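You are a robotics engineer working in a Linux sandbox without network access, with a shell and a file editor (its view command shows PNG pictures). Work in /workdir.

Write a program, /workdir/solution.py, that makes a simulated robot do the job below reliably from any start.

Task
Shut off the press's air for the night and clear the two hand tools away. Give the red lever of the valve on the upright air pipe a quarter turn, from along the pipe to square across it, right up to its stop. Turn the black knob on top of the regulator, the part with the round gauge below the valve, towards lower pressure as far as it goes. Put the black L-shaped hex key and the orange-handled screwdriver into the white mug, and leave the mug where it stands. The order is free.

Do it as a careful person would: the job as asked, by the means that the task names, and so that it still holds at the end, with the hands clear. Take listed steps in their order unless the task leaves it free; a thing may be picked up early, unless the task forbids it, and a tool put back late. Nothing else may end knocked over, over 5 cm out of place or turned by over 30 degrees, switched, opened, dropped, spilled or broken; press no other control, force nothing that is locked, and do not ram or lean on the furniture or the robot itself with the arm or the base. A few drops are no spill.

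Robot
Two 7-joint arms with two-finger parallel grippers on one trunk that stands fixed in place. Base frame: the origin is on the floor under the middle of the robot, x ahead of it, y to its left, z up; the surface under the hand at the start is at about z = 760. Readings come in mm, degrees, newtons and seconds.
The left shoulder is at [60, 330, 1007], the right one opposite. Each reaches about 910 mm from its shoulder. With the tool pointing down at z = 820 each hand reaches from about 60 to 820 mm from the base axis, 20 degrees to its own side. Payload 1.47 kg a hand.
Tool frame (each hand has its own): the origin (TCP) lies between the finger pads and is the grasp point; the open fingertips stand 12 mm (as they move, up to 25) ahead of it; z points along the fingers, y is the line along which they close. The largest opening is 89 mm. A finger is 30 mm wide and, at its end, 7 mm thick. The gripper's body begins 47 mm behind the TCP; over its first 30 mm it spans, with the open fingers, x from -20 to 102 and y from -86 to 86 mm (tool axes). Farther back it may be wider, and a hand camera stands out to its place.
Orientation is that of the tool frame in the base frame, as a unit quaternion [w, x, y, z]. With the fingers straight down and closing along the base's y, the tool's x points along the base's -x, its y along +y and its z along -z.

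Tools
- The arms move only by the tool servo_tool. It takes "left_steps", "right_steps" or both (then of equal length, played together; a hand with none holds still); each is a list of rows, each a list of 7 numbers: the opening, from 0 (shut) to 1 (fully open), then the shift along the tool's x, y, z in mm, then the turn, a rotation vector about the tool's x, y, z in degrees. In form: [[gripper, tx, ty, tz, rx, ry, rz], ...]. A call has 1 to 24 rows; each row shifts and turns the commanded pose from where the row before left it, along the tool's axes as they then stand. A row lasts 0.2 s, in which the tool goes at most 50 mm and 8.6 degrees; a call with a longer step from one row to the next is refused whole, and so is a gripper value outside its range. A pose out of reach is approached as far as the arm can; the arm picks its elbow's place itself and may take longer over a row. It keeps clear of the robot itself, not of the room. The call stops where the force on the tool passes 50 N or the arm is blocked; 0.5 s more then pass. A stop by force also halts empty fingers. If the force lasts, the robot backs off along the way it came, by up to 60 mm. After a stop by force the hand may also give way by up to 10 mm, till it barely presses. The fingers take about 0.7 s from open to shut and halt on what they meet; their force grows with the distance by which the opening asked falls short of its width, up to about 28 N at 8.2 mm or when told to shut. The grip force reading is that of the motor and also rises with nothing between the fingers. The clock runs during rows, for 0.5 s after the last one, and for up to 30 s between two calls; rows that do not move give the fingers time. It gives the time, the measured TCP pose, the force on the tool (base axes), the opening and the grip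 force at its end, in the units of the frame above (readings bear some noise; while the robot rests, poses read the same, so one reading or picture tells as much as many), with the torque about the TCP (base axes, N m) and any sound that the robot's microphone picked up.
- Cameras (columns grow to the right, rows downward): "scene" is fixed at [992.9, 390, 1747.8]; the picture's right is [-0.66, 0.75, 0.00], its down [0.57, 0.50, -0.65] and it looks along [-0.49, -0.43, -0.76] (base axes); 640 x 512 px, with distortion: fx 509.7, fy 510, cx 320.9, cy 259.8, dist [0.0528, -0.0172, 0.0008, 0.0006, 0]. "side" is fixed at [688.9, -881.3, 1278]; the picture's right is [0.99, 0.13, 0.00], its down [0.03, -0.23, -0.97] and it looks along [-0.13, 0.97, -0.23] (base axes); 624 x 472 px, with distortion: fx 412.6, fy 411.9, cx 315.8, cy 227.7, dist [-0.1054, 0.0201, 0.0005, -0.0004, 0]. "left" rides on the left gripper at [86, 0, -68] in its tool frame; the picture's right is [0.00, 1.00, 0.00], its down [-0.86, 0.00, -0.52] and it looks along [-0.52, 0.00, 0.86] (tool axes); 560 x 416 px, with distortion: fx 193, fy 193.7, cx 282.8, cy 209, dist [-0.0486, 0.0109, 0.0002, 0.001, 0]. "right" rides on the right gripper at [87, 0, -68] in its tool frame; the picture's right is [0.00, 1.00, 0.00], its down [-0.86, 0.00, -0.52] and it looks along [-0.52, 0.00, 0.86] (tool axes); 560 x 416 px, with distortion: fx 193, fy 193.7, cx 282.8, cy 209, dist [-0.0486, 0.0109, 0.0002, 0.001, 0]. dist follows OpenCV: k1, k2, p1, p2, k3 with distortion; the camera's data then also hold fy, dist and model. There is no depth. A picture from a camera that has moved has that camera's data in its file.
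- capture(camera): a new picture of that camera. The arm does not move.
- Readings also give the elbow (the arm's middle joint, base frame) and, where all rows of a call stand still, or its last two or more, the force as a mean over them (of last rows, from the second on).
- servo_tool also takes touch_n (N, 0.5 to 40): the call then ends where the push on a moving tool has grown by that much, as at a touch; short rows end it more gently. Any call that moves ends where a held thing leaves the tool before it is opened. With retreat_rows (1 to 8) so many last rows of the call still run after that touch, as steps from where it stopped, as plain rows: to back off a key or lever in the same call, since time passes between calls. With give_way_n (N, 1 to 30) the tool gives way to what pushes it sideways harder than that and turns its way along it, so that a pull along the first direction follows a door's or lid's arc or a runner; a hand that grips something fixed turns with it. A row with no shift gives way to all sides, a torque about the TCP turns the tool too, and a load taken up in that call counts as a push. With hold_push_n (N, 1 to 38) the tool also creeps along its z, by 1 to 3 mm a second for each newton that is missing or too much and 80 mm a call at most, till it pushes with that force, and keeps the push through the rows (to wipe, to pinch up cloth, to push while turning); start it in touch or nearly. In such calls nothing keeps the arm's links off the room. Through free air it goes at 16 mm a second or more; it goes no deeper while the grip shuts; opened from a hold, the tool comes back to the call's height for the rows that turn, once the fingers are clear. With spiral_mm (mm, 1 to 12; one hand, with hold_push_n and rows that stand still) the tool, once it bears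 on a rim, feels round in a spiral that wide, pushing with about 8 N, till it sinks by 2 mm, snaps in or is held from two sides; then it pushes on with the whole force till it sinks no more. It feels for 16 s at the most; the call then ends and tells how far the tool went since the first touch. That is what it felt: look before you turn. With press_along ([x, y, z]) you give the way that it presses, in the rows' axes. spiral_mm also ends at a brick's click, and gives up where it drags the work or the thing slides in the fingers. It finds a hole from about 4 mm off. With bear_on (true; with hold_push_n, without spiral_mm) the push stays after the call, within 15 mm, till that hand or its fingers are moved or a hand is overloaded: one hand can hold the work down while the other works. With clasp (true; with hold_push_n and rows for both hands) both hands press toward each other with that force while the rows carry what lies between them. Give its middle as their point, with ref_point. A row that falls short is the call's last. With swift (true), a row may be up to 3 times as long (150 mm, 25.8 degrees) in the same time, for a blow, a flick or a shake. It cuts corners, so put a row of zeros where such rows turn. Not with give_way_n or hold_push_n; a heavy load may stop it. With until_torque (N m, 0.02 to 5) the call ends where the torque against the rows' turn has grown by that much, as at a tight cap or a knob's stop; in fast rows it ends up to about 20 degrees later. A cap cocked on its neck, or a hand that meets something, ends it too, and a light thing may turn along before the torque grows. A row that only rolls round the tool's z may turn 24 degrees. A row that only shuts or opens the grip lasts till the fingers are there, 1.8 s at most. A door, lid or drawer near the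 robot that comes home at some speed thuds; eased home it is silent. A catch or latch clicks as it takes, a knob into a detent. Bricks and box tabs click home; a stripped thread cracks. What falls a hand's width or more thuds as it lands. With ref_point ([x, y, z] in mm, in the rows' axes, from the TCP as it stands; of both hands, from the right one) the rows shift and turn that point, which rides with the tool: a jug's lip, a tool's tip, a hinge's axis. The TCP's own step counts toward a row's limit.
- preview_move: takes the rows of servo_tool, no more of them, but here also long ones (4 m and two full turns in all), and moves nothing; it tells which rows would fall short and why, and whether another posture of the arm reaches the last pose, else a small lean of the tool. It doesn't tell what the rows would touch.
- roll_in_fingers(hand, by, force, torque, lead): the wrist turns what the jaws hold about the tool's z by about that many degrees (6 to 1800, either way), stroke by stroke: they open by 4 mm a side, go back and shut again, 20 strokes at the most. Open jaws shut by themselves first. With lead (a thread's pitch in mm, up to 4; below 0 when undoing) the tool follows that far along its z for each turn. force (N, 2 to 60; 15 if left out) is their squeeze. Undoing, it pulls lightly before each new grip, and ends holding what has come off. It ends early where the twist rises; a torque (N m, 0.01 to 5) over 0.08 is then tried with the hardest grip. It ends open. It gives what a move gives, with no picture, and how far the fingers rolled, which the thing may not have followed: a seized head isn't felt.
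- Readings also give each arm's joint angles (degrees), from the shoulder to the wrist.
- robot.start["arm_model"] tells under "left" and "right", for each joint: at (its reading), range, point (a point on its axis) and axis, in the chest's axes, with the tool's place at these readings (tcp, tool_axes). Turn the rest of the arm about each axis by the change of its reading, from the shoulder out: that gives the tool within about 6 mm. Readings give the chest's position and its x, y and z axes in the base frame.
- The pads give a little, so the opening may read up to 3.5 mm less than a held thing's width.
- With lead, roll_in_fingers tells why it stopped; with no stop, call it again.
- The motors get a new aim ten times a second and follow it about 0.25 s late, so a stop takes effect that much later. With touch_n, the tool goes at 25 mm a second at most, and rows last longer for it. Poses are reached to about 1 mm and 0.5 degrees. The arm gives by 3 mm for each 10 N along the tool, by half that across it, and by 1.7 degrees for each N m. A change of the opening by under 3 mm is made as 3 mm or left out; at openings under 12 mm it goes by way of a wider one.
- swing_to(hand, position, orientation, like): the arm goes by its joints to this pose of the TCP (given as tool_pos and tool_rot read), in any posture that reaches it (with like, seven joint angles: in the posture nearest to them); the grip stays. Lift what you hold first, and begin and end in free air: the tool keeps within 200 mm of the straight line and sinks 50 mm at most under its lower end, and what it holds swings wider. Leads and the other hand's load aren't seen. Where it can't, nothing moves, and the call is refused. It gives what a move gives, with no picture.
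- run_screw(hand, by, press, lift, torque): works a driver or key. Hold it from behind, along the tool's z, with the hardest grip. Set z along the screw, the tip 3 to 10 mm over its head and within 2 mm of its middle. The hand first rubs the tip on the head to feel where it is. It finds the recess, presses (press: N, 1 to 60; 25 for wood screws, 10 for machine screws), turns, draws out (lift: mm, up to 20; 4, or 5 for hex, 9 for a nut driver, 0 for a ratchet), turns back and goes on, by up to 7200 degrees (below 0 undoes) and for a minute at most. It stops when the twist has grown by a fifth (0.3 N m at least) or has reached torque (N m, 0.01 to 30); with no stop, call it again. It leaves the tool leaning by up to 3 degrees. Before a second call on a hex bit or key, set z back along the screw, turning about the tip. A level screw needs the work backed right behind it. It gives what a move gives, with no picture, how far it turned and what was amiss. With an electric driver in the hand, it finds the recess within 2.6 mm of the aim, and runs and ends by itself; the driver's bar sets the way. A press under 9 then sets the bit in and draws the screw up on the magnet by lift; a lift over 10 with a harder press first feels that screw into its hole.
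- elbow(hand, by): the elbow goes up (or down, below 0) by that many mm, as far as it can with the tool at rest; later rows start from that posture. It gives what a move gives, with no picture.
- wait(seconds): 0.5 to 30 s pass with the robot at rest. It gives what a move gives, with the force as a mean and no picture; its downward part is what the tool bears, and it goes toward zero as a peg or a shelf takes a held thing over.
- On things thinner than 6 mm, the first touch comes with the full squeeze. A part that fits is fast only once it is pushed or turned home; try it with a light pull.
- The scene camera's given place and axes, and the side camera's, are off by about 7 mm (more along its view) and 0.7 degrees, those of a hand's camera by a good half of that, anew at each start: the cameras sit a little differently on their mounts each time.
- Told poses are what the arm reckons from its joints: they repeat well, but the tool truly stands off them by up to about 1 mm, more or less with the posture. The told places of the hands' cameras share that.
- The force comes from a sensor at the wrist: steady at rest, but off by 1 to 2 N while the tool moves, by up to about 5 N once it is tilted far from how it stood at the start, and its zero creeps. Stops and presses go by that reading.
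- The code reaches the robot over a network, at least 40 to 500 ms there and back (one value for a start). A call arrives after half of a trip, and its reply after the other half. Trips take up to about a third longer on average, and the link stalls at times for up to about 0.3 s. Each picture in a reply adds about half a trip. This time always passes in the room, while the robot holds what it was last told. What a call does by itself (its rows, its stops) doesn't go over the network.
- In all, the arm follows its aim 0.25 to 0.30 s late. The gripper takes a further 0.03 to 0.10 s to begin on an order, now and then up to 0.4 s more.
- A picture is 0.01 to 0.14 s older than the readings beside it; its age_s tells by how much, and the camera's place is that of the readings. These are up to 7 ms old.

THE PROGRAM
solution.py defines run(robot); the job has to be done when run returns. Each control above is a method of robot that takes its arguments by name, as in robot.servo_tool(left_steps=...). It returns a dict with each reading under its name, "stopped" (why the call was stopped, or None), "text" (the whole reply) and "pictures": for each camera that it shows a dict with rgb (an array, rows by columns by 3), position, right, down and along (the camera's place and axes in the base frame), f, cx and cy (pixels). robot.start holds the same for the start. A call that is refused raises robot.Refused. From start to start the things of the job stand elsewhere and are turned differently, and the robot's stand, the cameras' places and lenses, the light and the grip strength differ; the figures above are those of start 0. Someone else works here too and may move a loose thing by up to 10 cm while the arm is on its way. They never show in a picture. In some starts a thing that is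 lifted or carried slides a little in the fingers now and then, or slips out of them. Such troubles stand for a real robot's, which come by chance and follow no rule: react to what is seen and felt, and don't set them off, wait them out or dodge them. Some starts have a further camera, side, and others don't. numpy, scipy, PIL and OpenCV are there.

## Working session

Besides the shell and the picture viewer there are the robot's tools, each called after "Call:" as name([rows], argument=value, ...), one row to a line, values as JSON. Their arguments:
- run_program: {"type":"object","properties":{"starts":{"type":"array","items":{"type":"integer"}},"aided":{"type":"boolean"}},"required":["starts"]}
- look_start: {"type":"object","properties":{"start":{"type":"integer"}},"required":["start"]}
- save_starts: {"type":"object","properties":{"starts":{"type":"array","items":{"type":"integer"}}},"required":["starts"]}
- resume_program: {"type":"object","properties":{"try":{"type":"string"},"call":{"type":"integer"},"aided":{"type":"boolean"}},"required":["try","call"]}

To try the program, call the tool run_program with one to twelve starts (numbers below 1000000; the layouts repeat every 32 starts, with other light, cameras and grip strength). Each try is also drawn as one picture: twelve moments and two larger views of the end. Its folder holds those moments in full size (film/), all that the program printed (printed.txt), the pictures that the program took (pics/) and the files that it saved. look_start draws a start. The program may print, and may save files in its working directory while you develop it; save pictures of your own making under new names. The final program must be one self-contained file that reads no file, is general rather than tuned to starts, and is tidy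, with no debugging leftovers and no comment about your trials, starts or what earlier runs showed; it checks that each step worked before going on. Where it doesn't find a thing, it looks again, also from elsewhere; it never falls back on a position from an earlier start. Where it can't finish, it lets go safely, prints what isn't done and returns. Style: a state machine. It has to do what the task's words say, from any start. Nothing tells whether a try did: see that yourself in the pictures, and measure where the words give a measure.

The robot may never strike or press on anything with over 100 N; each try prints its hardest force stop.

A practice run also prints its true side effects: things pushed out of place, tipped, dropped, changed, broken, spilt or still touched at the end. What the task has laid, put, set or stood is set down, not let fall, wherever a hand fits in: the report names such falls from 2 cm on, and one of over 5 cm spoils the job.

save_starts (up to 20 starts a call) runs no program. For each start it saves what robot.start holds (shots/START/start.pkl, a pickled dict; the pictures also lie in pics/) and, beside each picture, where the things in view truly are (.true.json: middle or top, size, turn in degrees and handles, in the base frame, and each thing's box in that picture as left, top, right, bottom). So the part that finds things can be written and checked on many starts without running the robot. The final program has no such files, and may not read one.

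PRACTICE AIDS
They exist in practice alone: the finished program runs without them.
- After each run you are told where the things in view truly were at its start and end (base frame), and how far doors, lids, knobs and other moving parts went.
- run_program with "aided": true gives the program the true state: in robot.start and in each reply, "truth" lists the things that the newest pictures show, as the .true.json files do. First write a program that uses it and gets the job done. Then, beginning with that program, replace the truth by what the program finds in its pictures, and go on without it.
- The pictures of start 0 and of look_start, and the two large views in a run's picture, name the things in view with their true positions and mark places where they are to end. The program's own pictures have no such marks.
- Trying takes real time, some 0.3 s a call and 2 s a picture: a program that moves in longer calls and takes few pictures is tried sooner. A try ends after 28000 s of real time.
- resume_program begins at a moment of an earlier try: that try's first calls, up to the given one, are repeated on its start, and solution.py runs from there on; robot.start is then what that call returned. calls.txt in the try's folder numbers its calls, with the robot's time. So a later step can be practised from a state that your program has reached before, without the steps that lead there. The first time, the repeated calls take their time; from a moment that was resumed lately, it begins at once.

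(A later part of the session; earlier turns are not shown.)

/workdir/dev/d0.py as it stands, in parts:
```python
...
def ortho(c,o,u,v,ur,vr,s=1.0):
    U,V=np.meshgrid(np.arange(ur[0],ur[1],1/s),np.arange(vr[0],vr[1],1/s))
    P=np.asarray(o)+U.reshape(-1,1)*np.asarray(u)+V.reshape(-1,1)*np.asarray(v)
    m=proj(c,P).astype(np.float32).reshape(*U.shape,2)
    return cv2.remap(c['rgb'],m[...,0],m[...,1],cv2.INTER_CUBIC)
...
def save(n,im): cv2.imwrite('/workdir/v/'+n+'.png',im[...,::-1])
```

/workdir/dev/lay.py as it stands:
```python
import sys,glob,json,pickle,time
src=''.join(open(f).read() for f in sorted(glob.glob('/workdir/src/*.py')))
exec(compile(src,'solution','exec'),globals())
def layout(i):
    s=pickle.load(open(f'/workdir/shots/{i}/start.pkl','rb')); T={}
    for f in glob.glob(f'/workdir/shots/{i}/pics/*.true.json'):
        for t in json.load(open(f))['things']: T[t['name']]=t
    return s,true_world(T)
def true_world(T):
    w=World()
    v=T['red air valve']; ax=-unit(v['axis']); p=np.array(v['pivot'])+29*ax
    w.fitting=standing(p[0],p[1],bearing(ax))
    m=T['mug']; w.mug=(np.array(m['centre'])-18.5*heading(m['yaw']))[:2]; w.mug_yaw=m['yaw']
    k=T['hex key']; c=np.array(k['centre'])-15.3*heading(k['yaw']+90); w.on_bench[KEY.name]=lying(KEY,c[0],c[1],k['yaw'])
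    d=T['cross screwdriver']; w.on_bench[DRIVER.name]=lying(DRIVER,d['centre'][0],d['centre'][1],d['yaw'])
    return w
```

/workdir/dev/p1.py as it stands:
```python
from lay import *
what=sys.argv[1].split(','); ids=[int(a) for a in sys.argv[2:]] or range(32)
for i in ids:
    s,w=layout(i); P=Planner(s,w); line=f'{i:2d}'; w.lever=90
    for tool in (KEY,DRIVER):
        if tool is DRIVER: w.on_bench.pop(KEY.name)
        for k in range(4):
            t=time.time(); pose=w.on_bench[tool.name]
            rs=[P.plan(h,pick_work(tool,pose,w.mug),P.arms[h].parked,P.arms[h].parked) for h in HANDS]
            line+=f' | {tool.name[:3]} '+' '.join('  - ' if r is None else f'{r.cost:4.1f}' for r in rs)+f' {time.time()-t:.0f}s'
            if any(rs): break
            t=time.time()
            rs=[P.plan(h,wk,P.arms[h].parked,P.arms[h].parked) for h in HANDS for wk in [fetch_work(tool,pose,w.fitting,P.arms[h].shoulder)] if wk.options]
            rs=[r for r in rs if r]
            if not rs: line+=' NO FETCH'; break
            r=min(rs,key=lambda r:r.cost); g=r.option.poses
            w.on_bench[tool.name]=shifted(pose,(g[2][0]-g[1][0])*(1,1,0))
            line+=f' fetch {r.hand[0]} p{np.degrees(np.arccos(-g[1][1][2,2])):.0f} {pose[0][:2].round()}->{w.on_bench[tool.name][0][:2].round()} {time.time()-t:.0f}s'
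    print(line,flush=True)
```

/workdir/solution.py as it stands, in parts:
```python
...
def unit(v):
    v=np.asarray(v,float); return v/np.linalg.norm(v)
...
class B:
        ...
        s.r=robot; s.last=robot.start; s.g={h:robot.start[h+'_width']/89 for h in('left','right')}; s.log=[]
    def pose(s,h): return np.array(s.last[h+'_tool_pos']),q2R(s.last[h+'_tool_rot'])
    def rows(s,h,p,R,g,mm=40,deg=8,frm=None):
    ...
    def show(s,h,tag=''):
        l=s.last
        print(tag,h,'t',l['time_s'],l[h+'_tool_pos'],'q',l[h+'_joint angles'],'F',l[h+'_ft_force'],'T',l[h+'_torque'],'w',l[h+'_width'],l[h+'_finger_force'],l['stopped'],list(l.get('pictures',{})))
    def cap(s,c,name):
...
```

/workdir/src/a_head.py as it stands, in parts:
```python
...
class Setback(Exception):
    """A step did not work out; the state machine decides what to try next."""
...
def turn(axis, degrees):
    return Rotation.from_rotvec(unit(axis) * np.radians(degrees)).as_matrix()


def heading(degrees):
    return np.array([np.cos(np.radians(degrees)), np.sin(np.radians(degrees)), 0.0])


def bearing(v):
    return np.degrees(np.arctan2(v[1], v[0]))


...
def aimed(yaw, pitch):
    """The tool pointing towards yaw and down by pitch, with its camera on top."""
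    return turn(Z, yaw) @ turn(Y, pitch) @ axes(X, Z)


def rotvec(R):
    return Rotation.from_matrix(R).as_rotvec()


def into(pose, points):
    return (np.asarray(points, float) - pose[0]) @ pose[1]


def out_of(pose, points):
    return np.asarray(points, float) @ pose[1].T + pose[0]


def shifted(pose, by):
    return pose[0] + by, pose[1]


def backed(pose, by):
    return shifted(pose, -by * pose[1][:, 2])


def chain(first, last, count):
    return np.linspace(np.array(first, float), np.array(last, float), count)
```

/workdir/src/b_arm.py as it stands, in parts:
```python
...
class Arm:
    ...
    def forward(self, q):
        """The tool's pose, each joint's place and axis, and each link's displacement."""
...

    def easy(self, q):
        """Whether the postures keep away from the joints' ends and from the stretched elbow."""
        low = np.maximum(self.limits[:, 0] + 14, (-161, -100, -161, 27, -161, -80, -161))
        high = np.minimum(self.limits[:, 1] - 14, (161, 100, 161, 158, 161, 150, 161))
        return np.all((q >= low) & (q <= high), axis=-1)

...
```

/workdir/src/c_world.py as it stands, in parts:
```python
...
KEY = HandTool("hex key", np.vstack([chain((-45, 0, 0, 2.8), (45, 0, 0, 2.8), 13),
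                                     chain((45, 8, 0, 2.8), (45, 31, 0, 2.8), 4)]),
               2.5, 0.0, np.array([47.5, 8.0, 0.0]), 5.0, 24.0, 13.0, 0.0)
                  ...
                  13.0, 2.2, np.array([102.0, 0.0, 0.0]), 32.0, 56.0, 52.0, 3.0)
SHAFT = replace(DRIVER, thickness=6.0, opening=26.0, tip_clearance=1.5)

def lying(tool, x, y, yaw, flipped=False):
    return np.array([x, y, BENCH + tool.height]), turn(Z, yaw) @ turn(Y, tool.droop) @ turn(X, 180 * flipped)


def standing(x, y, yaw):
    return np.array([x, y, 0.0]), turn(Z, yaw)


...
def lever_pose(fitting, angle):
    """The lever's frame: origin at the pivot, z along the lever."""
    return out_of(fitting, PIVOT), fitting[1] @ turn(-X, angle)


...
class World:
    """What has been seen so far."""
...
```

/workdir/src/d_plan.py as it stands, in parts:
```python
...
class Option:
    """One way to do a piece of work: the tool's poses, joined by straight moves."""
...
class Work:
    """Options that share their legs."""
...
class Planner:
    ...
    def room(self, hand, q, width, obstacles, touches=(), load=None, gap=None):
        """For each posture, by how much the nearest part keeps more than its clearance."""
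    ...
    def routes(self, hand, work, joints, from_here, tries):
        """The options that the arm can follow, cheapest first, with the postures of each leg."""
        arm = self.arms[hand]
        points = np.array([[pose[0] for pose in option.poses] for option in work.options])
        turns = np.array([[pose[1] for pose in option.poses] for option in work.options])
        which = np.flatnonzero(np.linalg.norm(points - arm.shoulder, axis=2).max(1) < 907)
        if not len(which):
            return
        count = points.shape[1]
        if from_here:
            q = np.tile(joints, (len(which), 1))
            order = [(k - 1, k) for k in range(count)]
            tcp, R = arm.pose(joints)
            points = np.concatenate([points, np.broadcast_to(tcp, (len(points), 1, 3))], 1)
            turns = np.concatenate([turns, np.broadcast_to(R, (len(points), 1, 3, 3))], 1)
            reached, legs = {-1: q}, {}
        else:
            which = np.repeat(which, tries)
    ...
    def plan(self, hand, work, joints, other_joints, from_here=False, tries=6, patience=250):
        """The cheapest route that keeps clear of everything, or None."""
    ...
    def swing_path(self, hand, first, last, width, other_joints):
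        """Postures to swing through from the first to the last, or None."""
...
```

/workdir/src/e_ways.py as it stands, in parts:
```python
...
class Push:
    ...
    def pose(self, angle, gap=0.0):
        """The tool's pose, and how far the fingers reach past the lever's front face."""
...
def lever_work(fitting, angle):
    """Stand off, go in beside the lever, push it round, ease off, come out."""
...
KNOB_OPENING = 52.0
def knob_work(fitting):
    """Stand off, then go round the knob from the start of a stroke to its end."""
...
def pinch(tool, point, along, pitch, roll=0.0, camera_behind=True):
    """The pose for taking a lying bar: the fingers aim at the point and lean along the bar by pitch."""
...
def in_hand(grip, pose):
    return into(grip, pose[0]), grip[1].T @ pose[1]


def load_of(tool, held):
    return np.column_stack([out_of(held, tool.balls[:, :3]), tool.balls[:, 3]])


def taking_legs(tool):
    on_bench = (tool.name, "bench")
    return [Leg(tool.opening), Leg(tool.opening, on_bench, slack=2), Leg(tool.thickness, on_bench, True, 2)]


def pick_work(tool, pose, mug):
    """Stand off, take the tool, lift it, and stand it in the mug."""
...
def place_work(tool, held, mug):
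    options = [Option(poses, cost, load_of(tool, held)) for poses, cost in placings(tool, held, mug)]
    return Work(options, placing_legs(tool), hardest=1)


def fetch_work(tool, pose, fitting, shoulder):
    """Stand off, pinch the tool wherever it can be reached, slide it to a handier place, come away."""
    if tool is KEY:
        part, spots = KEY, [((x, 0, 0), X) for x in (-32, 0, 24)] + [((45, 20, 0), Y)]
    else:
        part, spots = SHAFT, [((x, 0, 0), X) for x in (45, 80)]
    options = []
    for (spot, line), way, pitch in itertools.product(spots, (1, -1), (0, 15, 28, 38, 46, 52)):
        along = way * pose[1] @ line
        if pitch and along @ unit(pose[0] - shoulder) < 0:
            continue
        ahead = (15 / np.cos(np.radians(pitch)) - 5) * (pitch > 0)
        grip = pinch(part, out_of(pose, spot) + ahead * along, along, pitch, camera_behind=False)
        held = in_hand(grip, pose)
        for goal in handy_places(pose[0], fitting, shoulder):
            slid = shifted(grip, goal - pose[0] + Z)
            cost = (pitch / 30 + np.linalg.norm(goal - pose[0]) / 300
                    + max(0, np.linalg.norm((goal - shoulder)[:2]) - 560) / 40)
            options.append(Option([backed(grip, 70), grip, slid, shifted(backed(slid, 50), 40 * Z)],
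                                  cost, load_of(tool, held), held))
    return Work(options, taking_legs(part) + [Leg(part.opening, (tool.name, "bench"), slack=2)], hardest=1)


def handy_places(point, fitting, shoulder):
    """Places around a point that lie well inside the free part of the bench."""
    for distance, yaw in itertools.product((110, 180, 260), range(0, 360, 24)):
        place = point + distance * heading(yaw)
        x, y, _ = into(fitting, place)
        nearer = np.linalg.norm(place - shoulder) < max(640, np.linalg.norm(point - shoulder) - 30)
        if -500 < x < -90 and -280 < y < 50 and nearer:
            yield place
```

```bash
cd /workdir/dev; cat > t.py <<'EOF'
from d0 import *
ims=[pickle.load(open(f'../runs/007_start11/p{i}.pkl','rb'))[0]['rgb'] for i in range(3)]
s=pickle.load(open('../shots/17/start.pkl','rb')); c=s['pictures']['scene']
o=ortho(c,[900,136,762],[0,-1,0],[-1,0,0],(-280,280),(-150,266),1)
save('h',np.vstack([np.hstack(ims[:2]),np.hstack([ims[2],o])]))
import json,glob
for t in json.load(open('../shots/17/pics/000_scene.true.json'))['things']: print(t)
EOF
python3 t.py
```

```text
{'name': 'red air valve', 'centre': [871.0, 300.0, 1179.0], 'handles': [[871.0, 300.0, 1195.0]], 'moves': 'turns', 'axis': [-1.0, 0.0, 0.0], 'pivot': [871.0, 300.0, 1125.0], 'now': 0.0, 'shut_open': [90.0, 0.0], 'box': [485, 195, 500, 248]}
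{'name': 'pressure knob', 'centre': [900.0, 205.0, 971.0], 'handles': [[900.0, 205.0, 973.0]], 'moves': 'turns', 'axis': [0.0, 0.0, -1.0], 'pivot': [900.0, 205.0, 956.0], 'now': 200.0, 'shut_open': [0.0, 320.0], 'box': [465, 326, 485, 348]}
{'name': 'hex key', 'centre': [901.0, 136.0, 762.0], 'size': [95.0, 36.0, 5.0], 'yaw': -141.0, 'tilt': 0, 'foot_top_z': [760.0, 765.0], 'handles': [[899.0, 154.0, 762.0]], 'box': [427, 418, 470, 443]}
{'name': 'mug', 'centre': [467.0, 247.0, 807.0], 'size': [116.0, 78.0, 95.0], 'yaw': 17.0, 'tilt': 0, 'foot_top_z': [760.0, 855.0], 'handles': [[518.0, 263.0, 815.0]], 'box': [260, 284, 311, 336]}
{'name': 'cross screwdriver', 'centre': [629.0, 216.0, 775.0], 'size': [204.0, 34.0, 31.0], 'yaw': -53.0, 'tilt': 0, 'foot_top_z': [760.0, 791.0], 'handles': [[595.0, 261.0, 775.0]], 'box': [328, 318, 355, 393]}
```

View /workdir/v/h.png

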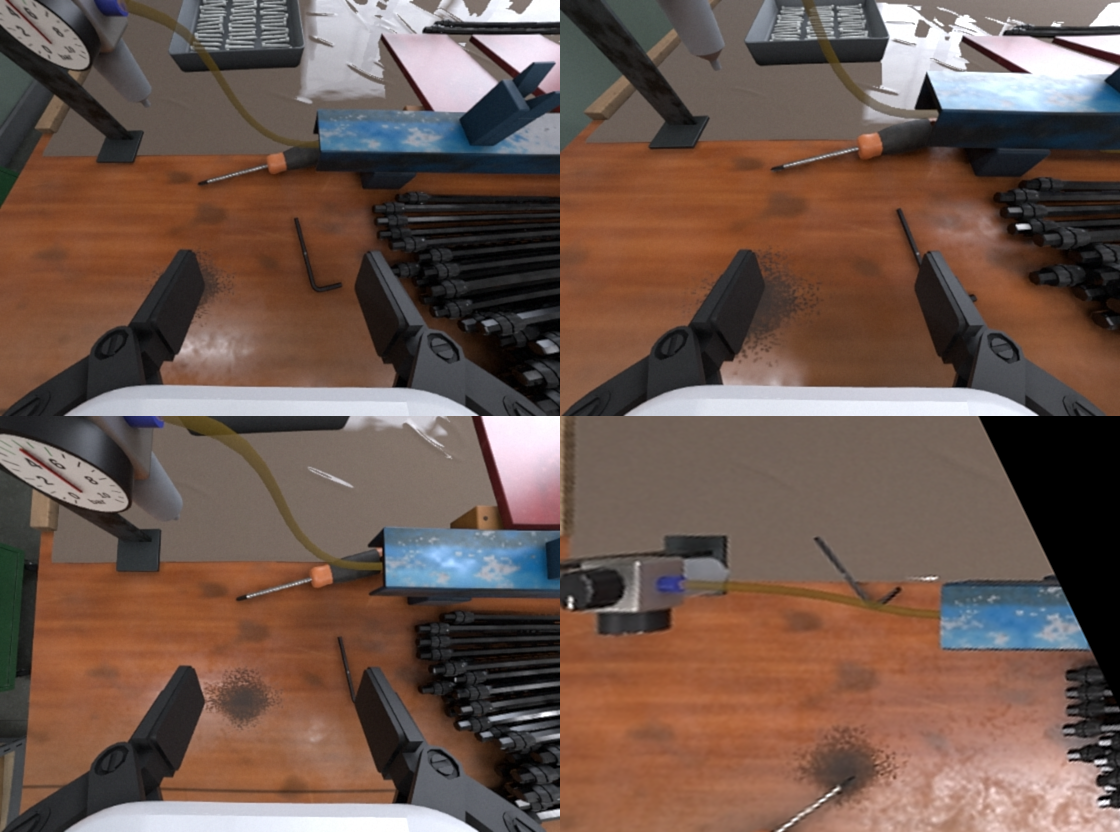

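```bash
cd /workdir; python3 - <<'EOF'
s=open('src/e_ways.py').read()
old=s[s.index('def fetch_work'):s.index('def handy_places')]
new='''def pinches(tool, pose, shoulder):
    """Grips that are good enough to slide a tool over the bench: the key anywhere, the screwdriver by its shaft."""
    if tool is KEY:
        part, spots = KEY, [((x, 0, 0), X) for x in (-32, 0, 26)] + [((45, 22, 0), Y)]
        leans = [(pitch, 0, skew) for pitch in (0, 15, 28, 38, 48, 57) for skew in (0, 20, -20)[:1 + 2 * (pitch > 30)]]
    else:
        part, spots = SHAFT, [((x, 0, 0), X) for x in (30, 55, 80)]
        leans = [(pitch, roll, 0) for pitch in (0, 15, 28, 38, 48) for roll in (0, 12, -12, 22, -22)]
    for (spot, line), way, (pitch, roll, skew) in itertools.product(spots, (1, -1), leans):
        along = turn(Z, skew) @ pose[1] @ line * way
        if not pitch or along @ (pose[0] - shoulder) > 0:
            ahead = (15 / np.cos(np.radians(pitch)) - 5) * (pitch > 0)
            yield (pinch(part, out_of(pose, spot) + ahead * along, along, pitch, roll, camera_behind=False),
                   pitch / 30 + abs(roll) / 10 + abs(skew) / 20)


def fetch_work(tool, pose, fitting, shoulder):
    """Stand off, pinch the tool where it can be reached, slide it to a handier place, come away."""
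    options = []
    for grip, cost in pinches(tool, pose, shoulder):
        held = in_hand(grip, pose)
        for goal in handy_places(pose[0], fitting, shoulder):
            slid = shifted(grip, goal - pose[0] + Z)
            more = np.linalg.norm(goal - pose[0]) / 300 + max(0, np.linalg.norm((goal - shoulder)[:2]) - 560) / 40
            options.append(Option([backed(grip, 70), grip, slid, shifted(backed(slid, 50), 40 * Z)],
                                  cost + more, load_of(tool, held), held))
    legs = taking_legs(tool if tool is KEY else SHAFT)
    return Work(options, legs + [legs[1]], hardest=1)


'''
s=s.replace(old,new); open('src/e_ways.py','w').write(s)
s=open('src/c_world.py').read().replace('opening=26.0, tip_clearance=1.5','opening=20.0, tip_clearance=1.0'); open('src/c_world.py','w').write(s)
s=open('src/b_arm.py').read().replace('''    def easy(self, q):''','''    def reaches(self, points, turns):
        """Whether the wrist can be near enough to the shoulder for these poses."""
        offset = points - 247 * turns[..., 2] - self.shoulder
        along = (offset * turns[..., 2]).sum(-1)
        return np.hypot(along, np.sqrt((offset ** 2).sum(-1) - along ** 2) - 76) < 650

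    def easy(self, q):'''); open('src/b_arm.py','w').write(s)
s=open('src/d_plan.py').read().replace('''np.linalg.norm(points - arm.shoulder, axis=2).max(1) < 907)''','''arm.reaches(points, turns).all(1))''').replace('''        arm = self.arms[hand]
        points = np.array([[pose[0] for pose in option.poses] for option in work.options])
        turns = np.array([[pose[1] for pose in option.poses] for option in work.options])
''','''        arm, count = self.arms[hand], len(work.legs)
        points = np.reshape([[pose[0] for pose in option.poses] for option in work.options], (-1, count, 3))
        turns = np.reshape([[pose[1] for pose in option.poses] for option in work.options], (-1, count, 3, 3))
''').replace('''        count = points.shape[1]
''',''); open('src/d_plan.py','w').write(s)
EOF
cd dev; export OMP_NUM_THREADS=1; python3 p1.py x 2 11 17 23 26 28 30
```

```text
 2 | hex   -    -  0s fetch l p38 [793.  77.]->[539. 131.] 2s | hex  3.0  2.9 0s | scr  2.9  3.4 1s
11 | hex   -    -  0s fetch r p0 [686. -38.]->[509.  -1.] 1s | hex  3.4  2.7 1s | scr   -    -  0s fetch l p22 [806.  12.]->[552.  66.] 1s | scr  2.5  3.4 2s
17 | hex   -    -  0s fetch l p57 [891. 148.]->[637.  94.] 0s | hex  2.7   -  0s | scr  2.6   -  1s
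23 | hex  3.1   -  0s | scr   -    -  0s fetch r p15 [748. -88.]->[ 602. -194.] 3s | scr  5.6  2.4 1s
26 | hex  2.8  5.1 0s | scr   -    -  2s fetch l p38 [799.   7.]->[589. 160.] 1s | scr  3.3  3.3 1s
28 | hex   -    -  0s fetch l p28 [794.  77.]->[583. 229.] 1s | hex  3.6   -  0s | scr  2.4  2.3 1s
30 | hex   -    -  0s fetch l p57 [788.  47.]->[578. 200.] 1s | hex  5.0   -  1s | scr  2.2  2.6 2s
```

```bash
cd /workdir; cat > src/f_body.py <<'EOF'
# ---------------------------------------------------------------- moving

def other(hand):
    return HANDS[hand == "left"]


class Body:
    """The robot's moves and readings."""

    def __init__(self, robot, planner):
        self.robot, self.planner, self.reading = robot, planner, robot.start
        self.aim = {hand: self.pose(hand) for hand in HANDS}
        self.asked = {hand: self.width(hand) for hand in HANDS}

    def pose(self, hand):
        w, x, y, z = self.reading[f"{hand}_tool_rot"]
        return np.array(self.reading[f"{hand}_tool_pos"], float), Rotation.from_quat([x, y, z, w]).as_matrix()

    def joints(self, hand):
        return np.array(self.reading[f"{hand}_joint angles"], float)

    def width(self, hand):
        return self.reading[f"{hand}_width"]

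    def force(self, hand):
        return np.array(self.reading[f"{hand}_ft_force"], float)

    def servo(self, hand, steps, **stops):
        """Play rows of shifts and turns; gives the reason why they were stopped, or None."""
        opening = float(np.clip(self.asked[hand] / WIDEST, 0, 1))
        rows = [[opening, *map(float, step)] for step in steps]
        try:
            self.reading = self.robot.servo_tool(**{f"{hand}_steps": rows}, **stops)
        except self.robot.Refused as refusal:
            raise Setback(f"a move was refused ({refusal})") from refusal
        if self.reading["stopped"]:
            self.aim[hand] = self.pose(hand)
        return self.reading["stopped"]

    def follow(self, hand, poses, pace=36.0, **stops):
        """Go straight from pose to pose, by pace mm a row at most; gives the reason of a stop, or None."""
        steps, (point, R) = [], self.aim[hand]
        for goal in poses:
            shift, spin = goal[0] - point, rotvec(R.T @ goal[1])
            count = int(np.ceil(max(1, np.linalg.norm(shift) / pace, np.degrees(np.linalg.norm(spin)) * 5 / pace)))
            for _ in range(count):
                step = [*(shift @ R / count), *np.degrees(spin / count)]
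                point, R = point + shift / count, R @ Rotation.from_rotvec(spin / count).as_matrix()
                steps.append((step, (point, R)))
        for first in range(0, len(steps), 24):
            part = steps[first:first + 24]
            self.aim[hand] = part[-1][1]
            stopped = self.servo(hand, [step for step, _ in part], **stops)
            if stopped:
                return stopped
        return None

    def go(self, hand, *poses, pace=36.0):
        """A move through free air, which has to arrive."""
        stopped = self.follow(hand, poses, pace)
        if stopped:
            raise Setback(f"the {hand} hand was stopped on its way ({stopped})")
        point, R = self.pose(hand)
        if np.linalg.norm(point - poses[-1][0]) > 7 or np.linalg.norm(rotvec(R.T @ poses[-1][1])) > 0.06:
            self.aim[hand] = point, R
            raise Setback(f"the {hand} hand fell short")

    def grip(self, hand, width):
        """Set the fingers' opening; gives the opening that they come to."""
        if abs(width - self.asked[hand]) > 0.5 or abs(width - self.width(hand)) > 3:
            self.asked[hand] = width
            self.servo(hand, [np.zeros(6)])
        return self.width(hand)

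    def swing(self, hand, goal):
        """Go by the joints to a posture, in short hops along a path that keeps clear of the room."""
        arm = self.planner.arms[hand]
        for _ in range(4):
            if np.abs(self.joints(hand) - goal).max() < 1.5:
                return
            path = self.planner.swing_path(hand, self.joints(hand), goal, self.width(hand), self.joints(other(hand)))
            if path is None:
                break
            if all(self.hop(hand, q) for q in self.hops(arm, self.joints(hand), path)):
                return
        raise Setback(f"the {hand} arm found no way to swing")

    def hops(self, arm, first, path):
        for last in path:
            heights = arm.forward(chain(first, last, 9))[0][:, 2]
            if np.abs(last - first).max() > 50 or heights.min() < heights[[0, -1]].min() - 20:
                yield from self.hops(arm, first, [(first + last) / 2, last])
            else:
                yield last
            first = last

    def hop(self, hand, q):
        """One swing; tells whether the arm came to that posture."""
        point, R = self.planner.arms[hand].pose(q)
        x, y, z, w = Rotation.from_matrix(R).as_quat().tolist()
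        try:
            self.reading = self.robot.swing_to(hand=hand, position=point.tolist(), orientation=[w, x, y, z],
                                               like=q.tolist())
        except self.robot.Refused:
            return False
        self.aim[hand] = self.pose(hand) if self.reading["stopped"] else (point, R)
        if self.reading["stopped"]:
            raise Setback(f"the {hand} arm was stopped in a swing ({self.reading['stopped']})")
        return np.abs(self.joints(hand) - q).max() < 15

    def park(self, hand):
        arm = self.planner.arms[hand]
        if np.abs(self.joints(hand) - arm.parked).max() > 15:
            self.swing(hand, arm.parked)

    def best_route(self, work):
        """The cheapest route of either hand, with the other one parked; work may depend on the hand."""
        routes = [self.planner.plan(hand, work(hand) if callable(work) else work, self.joints(hand),
                                    self.planner.arms[other(hand)].parked) for hand in HANDS]
        return min(filter(None, routes), key=lambda route: route.cost, default=None)

    def begin(self, route, width):
        """Bring the route's hand to its first pose, and the other one out of the way."""
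        self.park(other(route.hand))
        self.swing(route.hand, route.joints[0])
        self.grip(route.hand, width)

    def route_from_here(self, hand, work):
        return self.planner.plan(hand, work, self.joints(hand), self.joints(other(hand)), from_here=True)
EOF
cat >> src/e_ways.py <<'EOF'


def look_work(target, distances, downs, yaws):
    """Poses from which the hand's camera looks at the target; the first of each list is liked best."""
    options = []
    for (i, distance), (j, down), yaw in itertools.product(enumerate(distances), enumerate(downs), yaws):
        R = aimed(yaw, down - CAMERA_TILT)
        camera = target - distance * aimed(yaw, down)[:, 2]
        options.append(Option([(camera - R @ CAMERA_AT, R)], (i + j) / 2 + abs(yaw - np.mean(yaws)) / 60))
    return Work(options, [Leg(WIDEST)])
EOF
mkdir -p aided; cat > aided/g_eyes.py <<'EOF'
# ---------------------------------------------------------------- aided eyes (development only)
import pickle

class Eyes:
    def __init__(self, robot, body, world):
        self.robot, self.body, self.world = robot, body, world
        self.T = {t['name']: t for t in robot.start['truth']}
        self.n = 0

    def shot(self, camera, tag):
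        r = self.robot.capture(camera=camera)
        for t in r['truth']:
            self.T[t['name']] = t
        self.n += 1
        rd = {k: v for k, v in self.body.reading.items() if k not in ('pictures', 'text', 'truth')}
        pickle.dump((r['pictures'][camera], rd, dict(self.T), [t['name'] for t in r['truth']]), open(f'{self.n:02d}_{tag}.pkl', 'wb'))
        return r

    def fitting(self):
        v = self.T['red air valve']; ax = -unit(v['axis']); p = np.array(v['pivot']) + 29 * ax
        return standing(p[0], p[1], bearing(ax))

    def mug(self):
        m = self.T['mug']
        return (np.array(m['centre']) - 18.5 * heading(m['yaw']))[:2]

    def tool(self, tool):
        if tool is KEY:
            k = self.T['hex key']; c = np.array(k['centre']) - 15.3 * heading(k['yaw'] + 90)
            return lying(KEY, c[0], c[1], k['yaw'])
        d = self.T['cross screwdriver']
        return lying(DRIVER, d['centre'][0], d['centre'][1], d['yaw'])

    def truth(self, tool):
        return self.T['hex key' if tool is KEY else 'cross screwdriver']
EOF
cat > aided/h_job.py <<'EOF'

class Job:
    def __init__(self, robot):
        self.world = World()
        self.planner = Planner(robot.start, self.world)
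        self.body = Body(robot, self.planner)
        self.eyes = Eyes(robot, self.body, self.world)

    def log(self, hand, *a):
        r = self.body.reading
        print(f"t={r['time_s']:.0f}", *a, '|', hand, r[hand + '_tool_pos'], 'F', r[hand + '_ft_force'], 'T', r[hand + '_torque'], 'w', r[hand + '_width'], r[hand + '_finger_force'], r['stopped'], r.get('sound', ''))

    def look(self, target, distances, downs, yaws, tag):
        route = self.body.best_route(look_work(target, distances, downs, yaws))
        if route is None:
            print('no look', tag); return
        self.body.begin(route, WIDEST)
        self.eyes.shot(route.hand, tag)
        return route.hand

    def survey(self):
        w = self.world
        w.fitting = self.eyes.fitting(); w.mug = self.eyes.mug()
        for tool in (KEY, DRIVER): w.on_bench[tool.name] = self.eyes.tool(tool)
        yaw = bearing(w.fitting[1][:, 0])
        for x, y in ((-430, -130), (-240, -230), (-240, 0)):
            self.look(out_of(w.fitting, (x, y, BENCH)), (370, 330), (90, 80), yaw + np.arange(-30, 31, 15), 'survey')

    def valve(self):
        w, b = self.world, self.body
        yaw = bearing(w.fitting[1][:, 0])
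        self.look(out_of(w.fitting, (-20, -45, 1020)), (300, 260), (22, 30), yaw + np.arange(-20, 21, 10), 'fitting')
        route = b.best_route(lever_work(w.fitting, 0)); hand = route.hand
        b.begin(route, WIDEST); self.eyes.shot(hand, 'lever0'); b.grip(hand, 0)
        route = b.route_from_here(hand, lever_work(w.fitting, 0))
        poses, push = route.option.poses, route.option.detail
        b.go(hand, poses[0], backed(poses[1], 25))
        b.follow(hand, [poses[1]], touch_n=5); self.log(hand, 'beside', push.radius, push.follows)
        def angle():
            return min(np.arange(0, 105, 0.5), key=lambda a: np.linalg.norm(push.pose(a)[0][0] - b.pose(hand)[0]))
        for lo, hi in ((0, 30), (30, 60), (60, 78)):
            b.follow(hand, [push.pose(a)[0] for a in np.arange(lo, hi + 1, 6)], 25); self.log(hand, 'arc', hi, angle())
        for k in range(2):
            st = b.follow(hand, [push.pose(a)[0] for a in np.arange(angle() + 3, 101, 3)], touch_n=6); self.log(hand, 'touch', angle())
        b.go(hand, poses[-2]); b.go(hand, poses[-1]); w.lever = 90
        b.grip(hand, WIDEST); self.eyes.shot(hand, 'lever1'); print('LEVER', self.eyes.T['red air valve']['now'])

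    def knob(self):
        w, b = self.world, self.body
        route = b.best_route(knob_work(w.fitting)); hand = route.hand
        b.begin(route, WIDEST); self.eyes.shot(hand, 'knob0'); b.grip(hand, KNOB_OPENING)
        route = b.route_from_here(hand, knob_work(w.fitting))
        poses, (stroke, ahead) = route.option.poses, route.option.detail
        b.go(hand, poses[0], backed(poses[1], 45))
        b.follow(hand, [poses[1]], touch_n=5); self.log(hand, 'round knob', stroke, ahead)
        stops = total = 0
        while stops < 2 and total < 420:
            b.grip(hand, 0); self.log(hand, 'gripped')
            R0 = b.pose(hand)[1]; n = int(np.ceil(stroke / 5))
            b.aim[hand] = poses[3]
            st = b.servo(hand, [[0, 0, 0, *(Z @ poses[1][1] * stroke / n)]] * n, ref_point=[0, 0, ahead], until_torque=0.4)
            went = np.degrees(rotvec(b.pose(hand)[1] @ R0.T)[2]); total += went
            self.log(hand, 'stroke', round(went))
            stops = stops + 1 if st else 0
            b.grip(hand, KNOB_OPENING)
            b.go(hand, *(poses[2:0:-1] if went > stroke / 2 else poses[1:2]))
        b.go(hand, poses[0]); b.grip(hand, WIDEST); self.eyes.shot(hand, 'knob1'); print('KNOB', self.eyes.T['pressure knob']['now'])

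    def fetch(self, tool):
        w, b = self.world, self.body
        work = lambda hand: fetch_work(tool, w.on_bench[tool.name], w.fitting, self.planner.arms[hand].shoulder)
        route = b.best_route(work); hand = route.hand
        part = tool if tool is KEY else SHAFT
        b.begin(route, WIDEST); self.eyes.shot(hand, 'fetch0' + tool.name[:3]); w.on_bench[tool.name] = self.eyes.tool(tool)
        route = b.route_from_here(hand, work(hand))
        if route is None: raise Setback('no fetch from here')
        poses = route.option.poses
        self.take(hand, part, poses)
        st = b.follow(hand, [shifted(poses[2], b.aim[hand][0] - poses[1][0])], 16); self.log(hand, 'slid')
        b.grip(hand, part.opening); b.go(hand, poses[3]); b.grip(hand, WIDEST)
        self.eyes.shot(hand, 'fetch1' + tool.name[:3]); print('fetched', self.eyes.truth(tool))

    def take(self, hand, tool, poses):
        b = self.body
        b.grip(hand, tool.opening)
        b.go(hand, poses[0], backed(poses[1], 16 if tool is not DRIVER else 34))
        if tool is KEY:
            b.follow(hand, [poses[1], shifted(poses[1], -4 * Z)], 3, touch_n=4); self.log(hand, 'down', (b.pose(hand)[0] - poses[1][0]).round(1))
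            b.follow(hand, [shifted(b.aim[hand], 1.0 * Z)]); self.log(hand, 'eased', (b.pose(hand)[0] - poses[1][0]).round(1))
        else:
            b.follow(hand, [poses[1]], touch_n=4); self.log(hand, 'down', (b.pose(hand)[0] - poses[1][0]).round(1))
        b.grip(hand, 0); self.log(hand, 'shut')

    def inhand(self, hand, tool, held, tag):
        self.eyes.shot(hand, tag + tool.name[:3])
        t = self.eyes.truth(tool); P = self.body.pose(hand)
        print('   inhand', tag, into(P, t['centre']).round(1), 'want', out_of(held, (0, 15.3, 0) if tool is KEY else (0, 0, 0)).round(1), 'handle', into(P, t['handles'][0]).round(1), t.get('tilt'))

    def put(self, tool):
        w, b = self.world, self.body
        w.on_bench[tool.name] = self.eyes.tool(tool); w.mug = self.eyes.mug()
        route = b.best_route(pick_work(tool, w.on_bench[tool.name], w.mug))
        if route is None:
            self.fetch(tool); return False
        hand = route.hand
        b.begin(route, WIDEST); self.eyes.shot(hand, 'pick' + tool.name[:3]); w.on_bench[tool.name] = self.eyes.tool(tool); w.mug = self.eyes.mug()
        route = b.route_from_here(hand, pick_work(tool, w.on_bench[tool.name], w.mug))
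        if route is None: raise Setback('no pick from here')
        poses, held = route.option.poses, route.option.detail
        self.take(hand, tool, poses)
        st = b.follow(hand, [poses[2]], 20); self.log(hand, 'lifted'); self.inhand(hand, tool, held, 'lifted')
        if st or b.width(hand) < 1: b.grip(hand, WIDEST); raise Setback('lost')
        st = b.follow(hand, [poses[3]], 25); self.log(hand, 'over'); self.inhand(hand, tool, held, 'over')
        self.eyes.shot('scene', 'sceneover' + tool.name[:3])
        if st or b.width(hand) < 1: b.grip(hand, WIDEST); raise Setback('lost')
        w.mug = self.eyes.mug(); del w.on_bench[tool.name]
        route = b.route_from_here(hand, place_work(tool, held, w.mug))
        poses = route.option.poses
        b.go(hand, poses[0])
        b.follow(hand, [shifted(poses[1], (0 if tool is KEY else -6) * Z)], touch_n=3); self.log(hand, 'inside', (b.pose(hand)[0] - poses[1][0]).round(1)); self.inhand(hand, tool, held, 'inside')
        b.grip(hand, tool.release); self.log(hand, 'released')
        b.go(hand, poses[2], pace=20); w.in_mug.add(tool.name)
        self.look(np.array([*w.mug, MUG_RIM]), (260, 300), (90, 80), np.arange(-90, 91, 15), 'mug' + tool.name[:3])
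        print('PUT', self.eyes.truth(tool), self.eyes.T['mug'])
        return True


def run(robot):
    job = Job(robot)
    job.survey()
    for step in (job.valve, job.knob):
        try: step()
        except Setback as s: print('SETBACK', s); return
    for tool in (KEY, DRIVER):
        for k in range(5):
            try:
                if job.put(tool): break
            except Setback as s:
                print('SETBACK', s); job.eyes.shot('scene', 'setback')
    for hand in HANDS: job.body.park(hand)
EOF
cat src/[a-f]*.py aided/*.py > solution.py; python3 -c "import solution"
```

```text
(no output)
```

Call:
run_program(starts=[1], aided=true)

```text
start 1: the program ran to its end; ended at 59 s after 40 calls; force stops 0; side effects: air valve is still touched; picture: runs/008_start1/film.png
truly, at the start (base frame, mm): red air valve middle [821.0, 50.0, 1179.0], turned to 0.0 degrees (shut 90.0, open 0.0); pressure knob middle [850.0, -45.0, 971.0], turned to 200.0 degrees (shut 0.0, open 320.0); hex key middle [553.0, 134.0, 762.0], turned 70.0 degrees; mug middle [379.0, -103.0, 807.0], turned -153.0 degrees; cross screwdriver middle [676.0, -200.0, 775.0], turned -40.0 degrees
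truly, at the end (base frame, mm): red air valve middle [821.0, 103.0, 1136.0], turned to 78.0 degrees (shut 90.0, open 0.0); pressure knob middle [850.0, -45.0, 971.0], turned to 200.0 degrees (shut 0.0, open 320.0); hex key middle [553.0, 134.0, 762.0], turned 70.0 degrees; mug middle [379.0, -103.0, 807.0], turned -153.0 degrees; cross screwdriver middle [676.0, -200.0, 775.0], turned -40.0 degrees
truly, parts that move: red air valve turns from 90 (shut) to 0 (open) degrees: 0 at the start, 0 to 78 on the way, 78 at the end; pressure knob turns from 0 (shut) to 320 (open) degrees: 200 at the start, 200 to 200 on the way, 200 at the end; gauge needle turns from 0 (shut) to 270 (open) degrees: 135 at the start, 135 to 135 on the way, 135 at the end
t=48 beside 78 1 | left [808.2, 24.4, 1202.7] F [-0.1, 0.4, -0.4] T [0.06, -0.08, -0.08] w 0.0 18.8 None 
t=50 arc 30 19.0 | left [805.6, 58.8, 1206.7] F [5.2, -13.3, 8.3] T [0.19, -0.1, -0.29] w 0.0 19.3 None 
t=53 arc 60 50.5 | left [805.4, 100.1, 1189.9] F [0.4, -7.2, 13.0] T [0.18, -0.17, -0.16] w 0.0 19.4 None 
t=55 arc 78 68.5 | left [805.4, 117.5, 1171.5] F [-1.7, -4.2, 14.7] T [0.15, -0.17, -0.11] w 0.0 18.7 None 
t=57 touch 69.0 | left [806.8, 117.9, 1171.1] F [0.2, 0.1, 0.0] T [0.06, -0.05, -0.06] w 0.0 18.5 stopped in row 4 (left hand): the force on the tool changed by as much as was asked; the commanded pose now lies on the row's line, as far along as the tool got 
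t=58 touch 69.0 | left [806.7, 117.1, 1170.7] F [0.3, 0.0, 0.1] T [0.04, -0.05, -0.08] w 0.0 18.7 stopped in row 3 (left hand): the force on the tool changed by as much as was asked; the commanded pose now lies on the row's line, as far along as the tool got 
SETBACK the left hand fell short
```

```bash
cd /workdir/dev; cat > t.py <<'EOF'
from lay import *
s,w=layout(1); P=Planner(s,w)
r=P.plan('left',lever_work(w.fitting,0),P.arms['left'].parked,P.arms['right'].parked)
push=r.option.detail; print(push.attitude.round(2),push.radius,push.follows)
print(r.joints.round())
print(r.option.poses[1][0].round(1))
for a in (0,19,30,50,60,68,78,90): print(a,push.pose(a)[0][0].round(1),round(push.pose(a)[1],1))
EOF
python3 t.py; cat ../runs/008_start1/calls.txt | tail -22
```

```text
[[ 0.  0.  1.]
 [ 1. -0.  0.]
 [ 0.  1.  0.]] 78 1
[[ 88.  58. -93. 101. -18. -13.  76.]
 [ 66.  58. -79.  76. -18.  -7.  74.]
 [ 66.  57. -78.  81. -11. -12.  82.]
 [ 65.  56. -76.  85.  -4. -15.  89.]
 [ 64.  54. -73.  88.   3. -18.  96.]
 [ 63.  53. -69.  90.  10. -22. 103.]
 [ 61.  52. -64.  92.  16. -26. 110.]
 [ 58.  51. -57.  93.  22. -29. 118.]
 [ 59.  50. -60.  92.  19. -27. 115.]
 [ 79.  41. -68. 115.  23. -34. 109.]]
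[ 807.7   23.9 1203. ]
0 [ 807.7   31.9 1203. ] 15.0
19 [ 807.7   58.3 1204.6] 15.0
30 [ 807.7   73.3 1201.6] 15.0
50 [ 807.7   98.1 1189. ] 15.0
60 [ 807.7  108.5 1179.7] 15.0
68 [ 807.7  115.5 1171. ] 15.0
78 [ 807.7  122.5 1158.9] 15.0
90 [ 807.7  128.  1143.1] 15.0
19 22.9 s swing_to
20 25.4 s swing_to
21 27.1 s swing_to
22 28.9 s swing_to
23 30.4 s swing_to
24 32.6 s swing_to
25 34.8 s swing_to
26 37.7 s swing_to
27 39.3 s swing_to
28 40.5 s swing_to
29 41.8 s swing_to
30 43.1 s swing_to
31 43.1 s capture
32 44.5 s servo_tool
33 46.0 s servo_tool
34 47.6 s servo_tool
35 50.4 s servo_tool
36 53.2 s servo_tool
37 55.2 s servo_tool
38 56.8 s servo_tool
39 57.9 s servo_tool
40 59.1 s servo_tool
```

View /workdir/runs/008_start1/film.png

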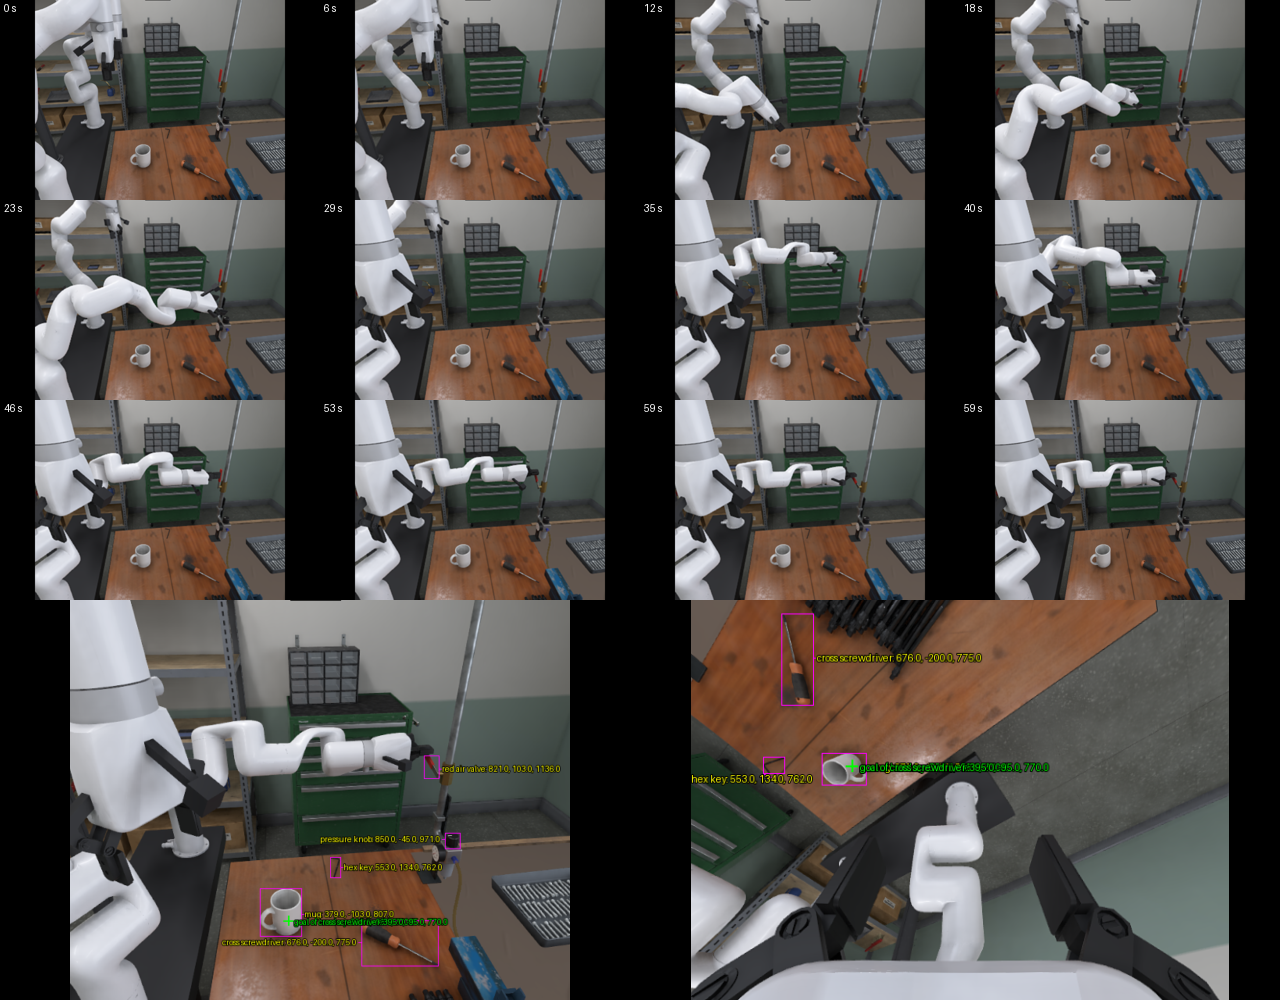

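```bash
cd /workdir; python3 - <<'EOF'
s=open('aided/h_job.py').read()
old=s[s.index("        for lo, hi in ((0, 30)"):s.index("        b.go(hand, poses[-2])")]
new='''        a, lag = 0.0, 0.0
        for k in range(20):
            goal = a + np.clip(88 - a, 6, 16)
            way = lever_pose(w.fitting, goal)[1][:, 1]
            st = b.follow(hand, [shifted(push.pose(goal)[0], lag * way)], 25)
            before, a = a, angle()
            lag = max(0, (b.aim[hand][0] - b.pose(hand)[0]) @ way)
            self.log(hand, 'arc', goal, a, round(lag, 1))
            if st or a > 100 or (a > 80 and a - before < 1.5): break
'''
s=s.replace(old,new); open('aided/h_job.py','w').write(s)
EOF
cat src/[a-f]*.py aided/*.py > solution.py; python3 -c "import solution"
```

```text
(no output)
```

Call:
run_program(starts=[1], aided=true)

```text
start 1: the program ran to its end; ended at 234 s after 170 calls; force stops 0; side effects: none; picture: runs/009_start1/film.png
truly, at the start (base frame, mm): red air valve middle [821.0, 50.0, 1179.0], turned to 0.0 degrees (shut 90.0, open 0.0); pressure knob middle [850.0, -45.0, 971.0], turned to 200.0 degrees (shut 0.0, open 320.0); hex key middle [553.0, 134.0, 762.0], turned 70.0 degrees; mug middle [379.0, -103.0, 807.0], turned -153.0 degrees; cross screwdriver middle [676.0, -200.0, 775.0], turned -40.0 degrees
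truly, at the end (base frame, mm): red air valve middle [821.0, 104.0, 1125.0], turned to 90.0 degrees (shut 90.0, open 0.0); pressure knob middle [850.0, -45.0, 971.0], turned to 4.5 degrees (shut 0.0, open 320.0); hex key middle [559.0, 133.0, 762.0], turned 68.0 degrees; mug middle [380.0, -103.0, 807.0], turned -152.0 degrees; cross screwdriver middle [366.0, -83.0, 861.0], turned -18.0 degrees
truly, parts that move: red air valve turns from 90 (shut) to 0 (open) degrees: 0 at the start, 0 to 90 on the way, 90 at the end; pressure knob turns from 0 (shut) to 320 (open) degrees: 200 at the start, 0.1 to 200 on the way, 4.5 at the end; gauge needle turns from 0 (shut) to 270 (open) degrees: 135 at the start, 1.1 to 135 on the way, 1.1 at the end
| left [555.1, 89.4, 831.6] F [0.4, 0.3, -0.3] T [-0.05, 0.05, -0.02] w 0.0 22.7 stopped in row 3 (left hand): the held thing left the tool; the commanded pose is now the measured one 
   inhand lifted [-41.4  13.8  69.6] want [-42.   15.3  22.4] handle [-31.9  -0.5  69.6] 0
SETBACK lost
t=186 down [ 0.2 -0.3  0.1] | left [555.7, 88.0, 785.0] F [0.5, 0.3, 0.2] T [-0.05, 0.06, -0.01] w 24.0 0.2 stopped in row 8 (left hand): the force on the tool changed by as much as was asked; the commanded pose now lies on the row's line, as far along as the tool got 
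t=186 eased [ 0.  -0.1  1.1] | left [555.5, 88.2, 786.0] F [0.5, 0.6, -0.3] T [-0.08, 0.08, 0.0] w 24.0 0.0 None 
t=188 shut | left [556.9, 87.5, 788.7] F [1.2, 0.6, 3.6] T [-0.09, 0.09, 0.0] w 0.0 22.0 None 
t=188 lifted | left [554.6, 88.2, 826.5] F [0.5, 0.4, -0.4] T [-0.05, 0.08, -0.02] w 0.0 22.3 stopped in row 3 (left hand): the held thing left the tool; the commanded pose is now the measured one 
   inhand lifted [-43.2  12.7  64.5] want [-42.   15.3  22.4] handle [-34.3  -2.7  64.5] 0
SETBACK lost
t=205 down [ 0.  -0.2 -0.5] | right [632.4, -163.6, 787.1] F [-0.2, -0.1, -0.2] T [0.0, -0.03, 0.0] w 56.0 0.1 None 
t=206 shut | right [632.4, -163.5, 787.3] F [-0.2, -0.2, -0.1] T [0.02, -0.02, 0.0] w 33.2 27.7 None 
t=208 lifted | right [632.4, -163.3, 908.1] F [-0.1, -0.3, -1.2] T [0.04, 0.02, -0.01] w 33.2 27.5 None 
   inhand lifted [-57.   -0.1  11.9] want [-57.    0.   14.6] handle [-0.9 -0.1 12.1] 0
t=212 over | right [369.1, -85.1, 1032.4] F [0.3, -0.4, -1.1] T [0.02, 0.04, 0.0] w 33.2 27.7 None 
   inhand over [-57.3  -0.   11.9] want [-57.    0.   14.6] handle [-0.3  0.  13. ] 67
t=218 inside [-0.4  0.6 -1.5] | right [369.1, -84.6, 921.8] F [-0.3, -0.4, -0.1] T [0.0, 0.04, -0.02] w 33.2 27.4 stopped in row 4 (right hand): the force on the tool changed by as much as was asked; the commanded pose now lies on the row's line, as far along as the tool got 
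   inhand inside [-56.8  -0.4  11.6] want [-57.    0.   14.6] handle [-0.7 -0.4 13. ] 66
t=219 released | right [369.1, -84.7, 921.8] F [-0.1, -0.3, -0.5] T [0.02, 0.05, -0.01] w 52.4 0.0 None 
PUT {'name': 'cross screwdriver', 'centre': [366.0, -83.0, 861.0], 'size': [204.0, 34.0, 31.0], 'yaw': -18.0, 'tilt': 45, 'foot_top_z': [778.0, 945.0], 'handles': [[327.0, -70.0, 901.0]]} {'name': 'mug', 'centre': [380.0, -103.0, 807.0], 'size': [116.0, 78.0, 95.0], 'yaw': -152.0, 'tilt': 0, 'foot_top_z': [760.0, 855.0], 'handles': [[332.0, -128.0, 815.0]]}
```

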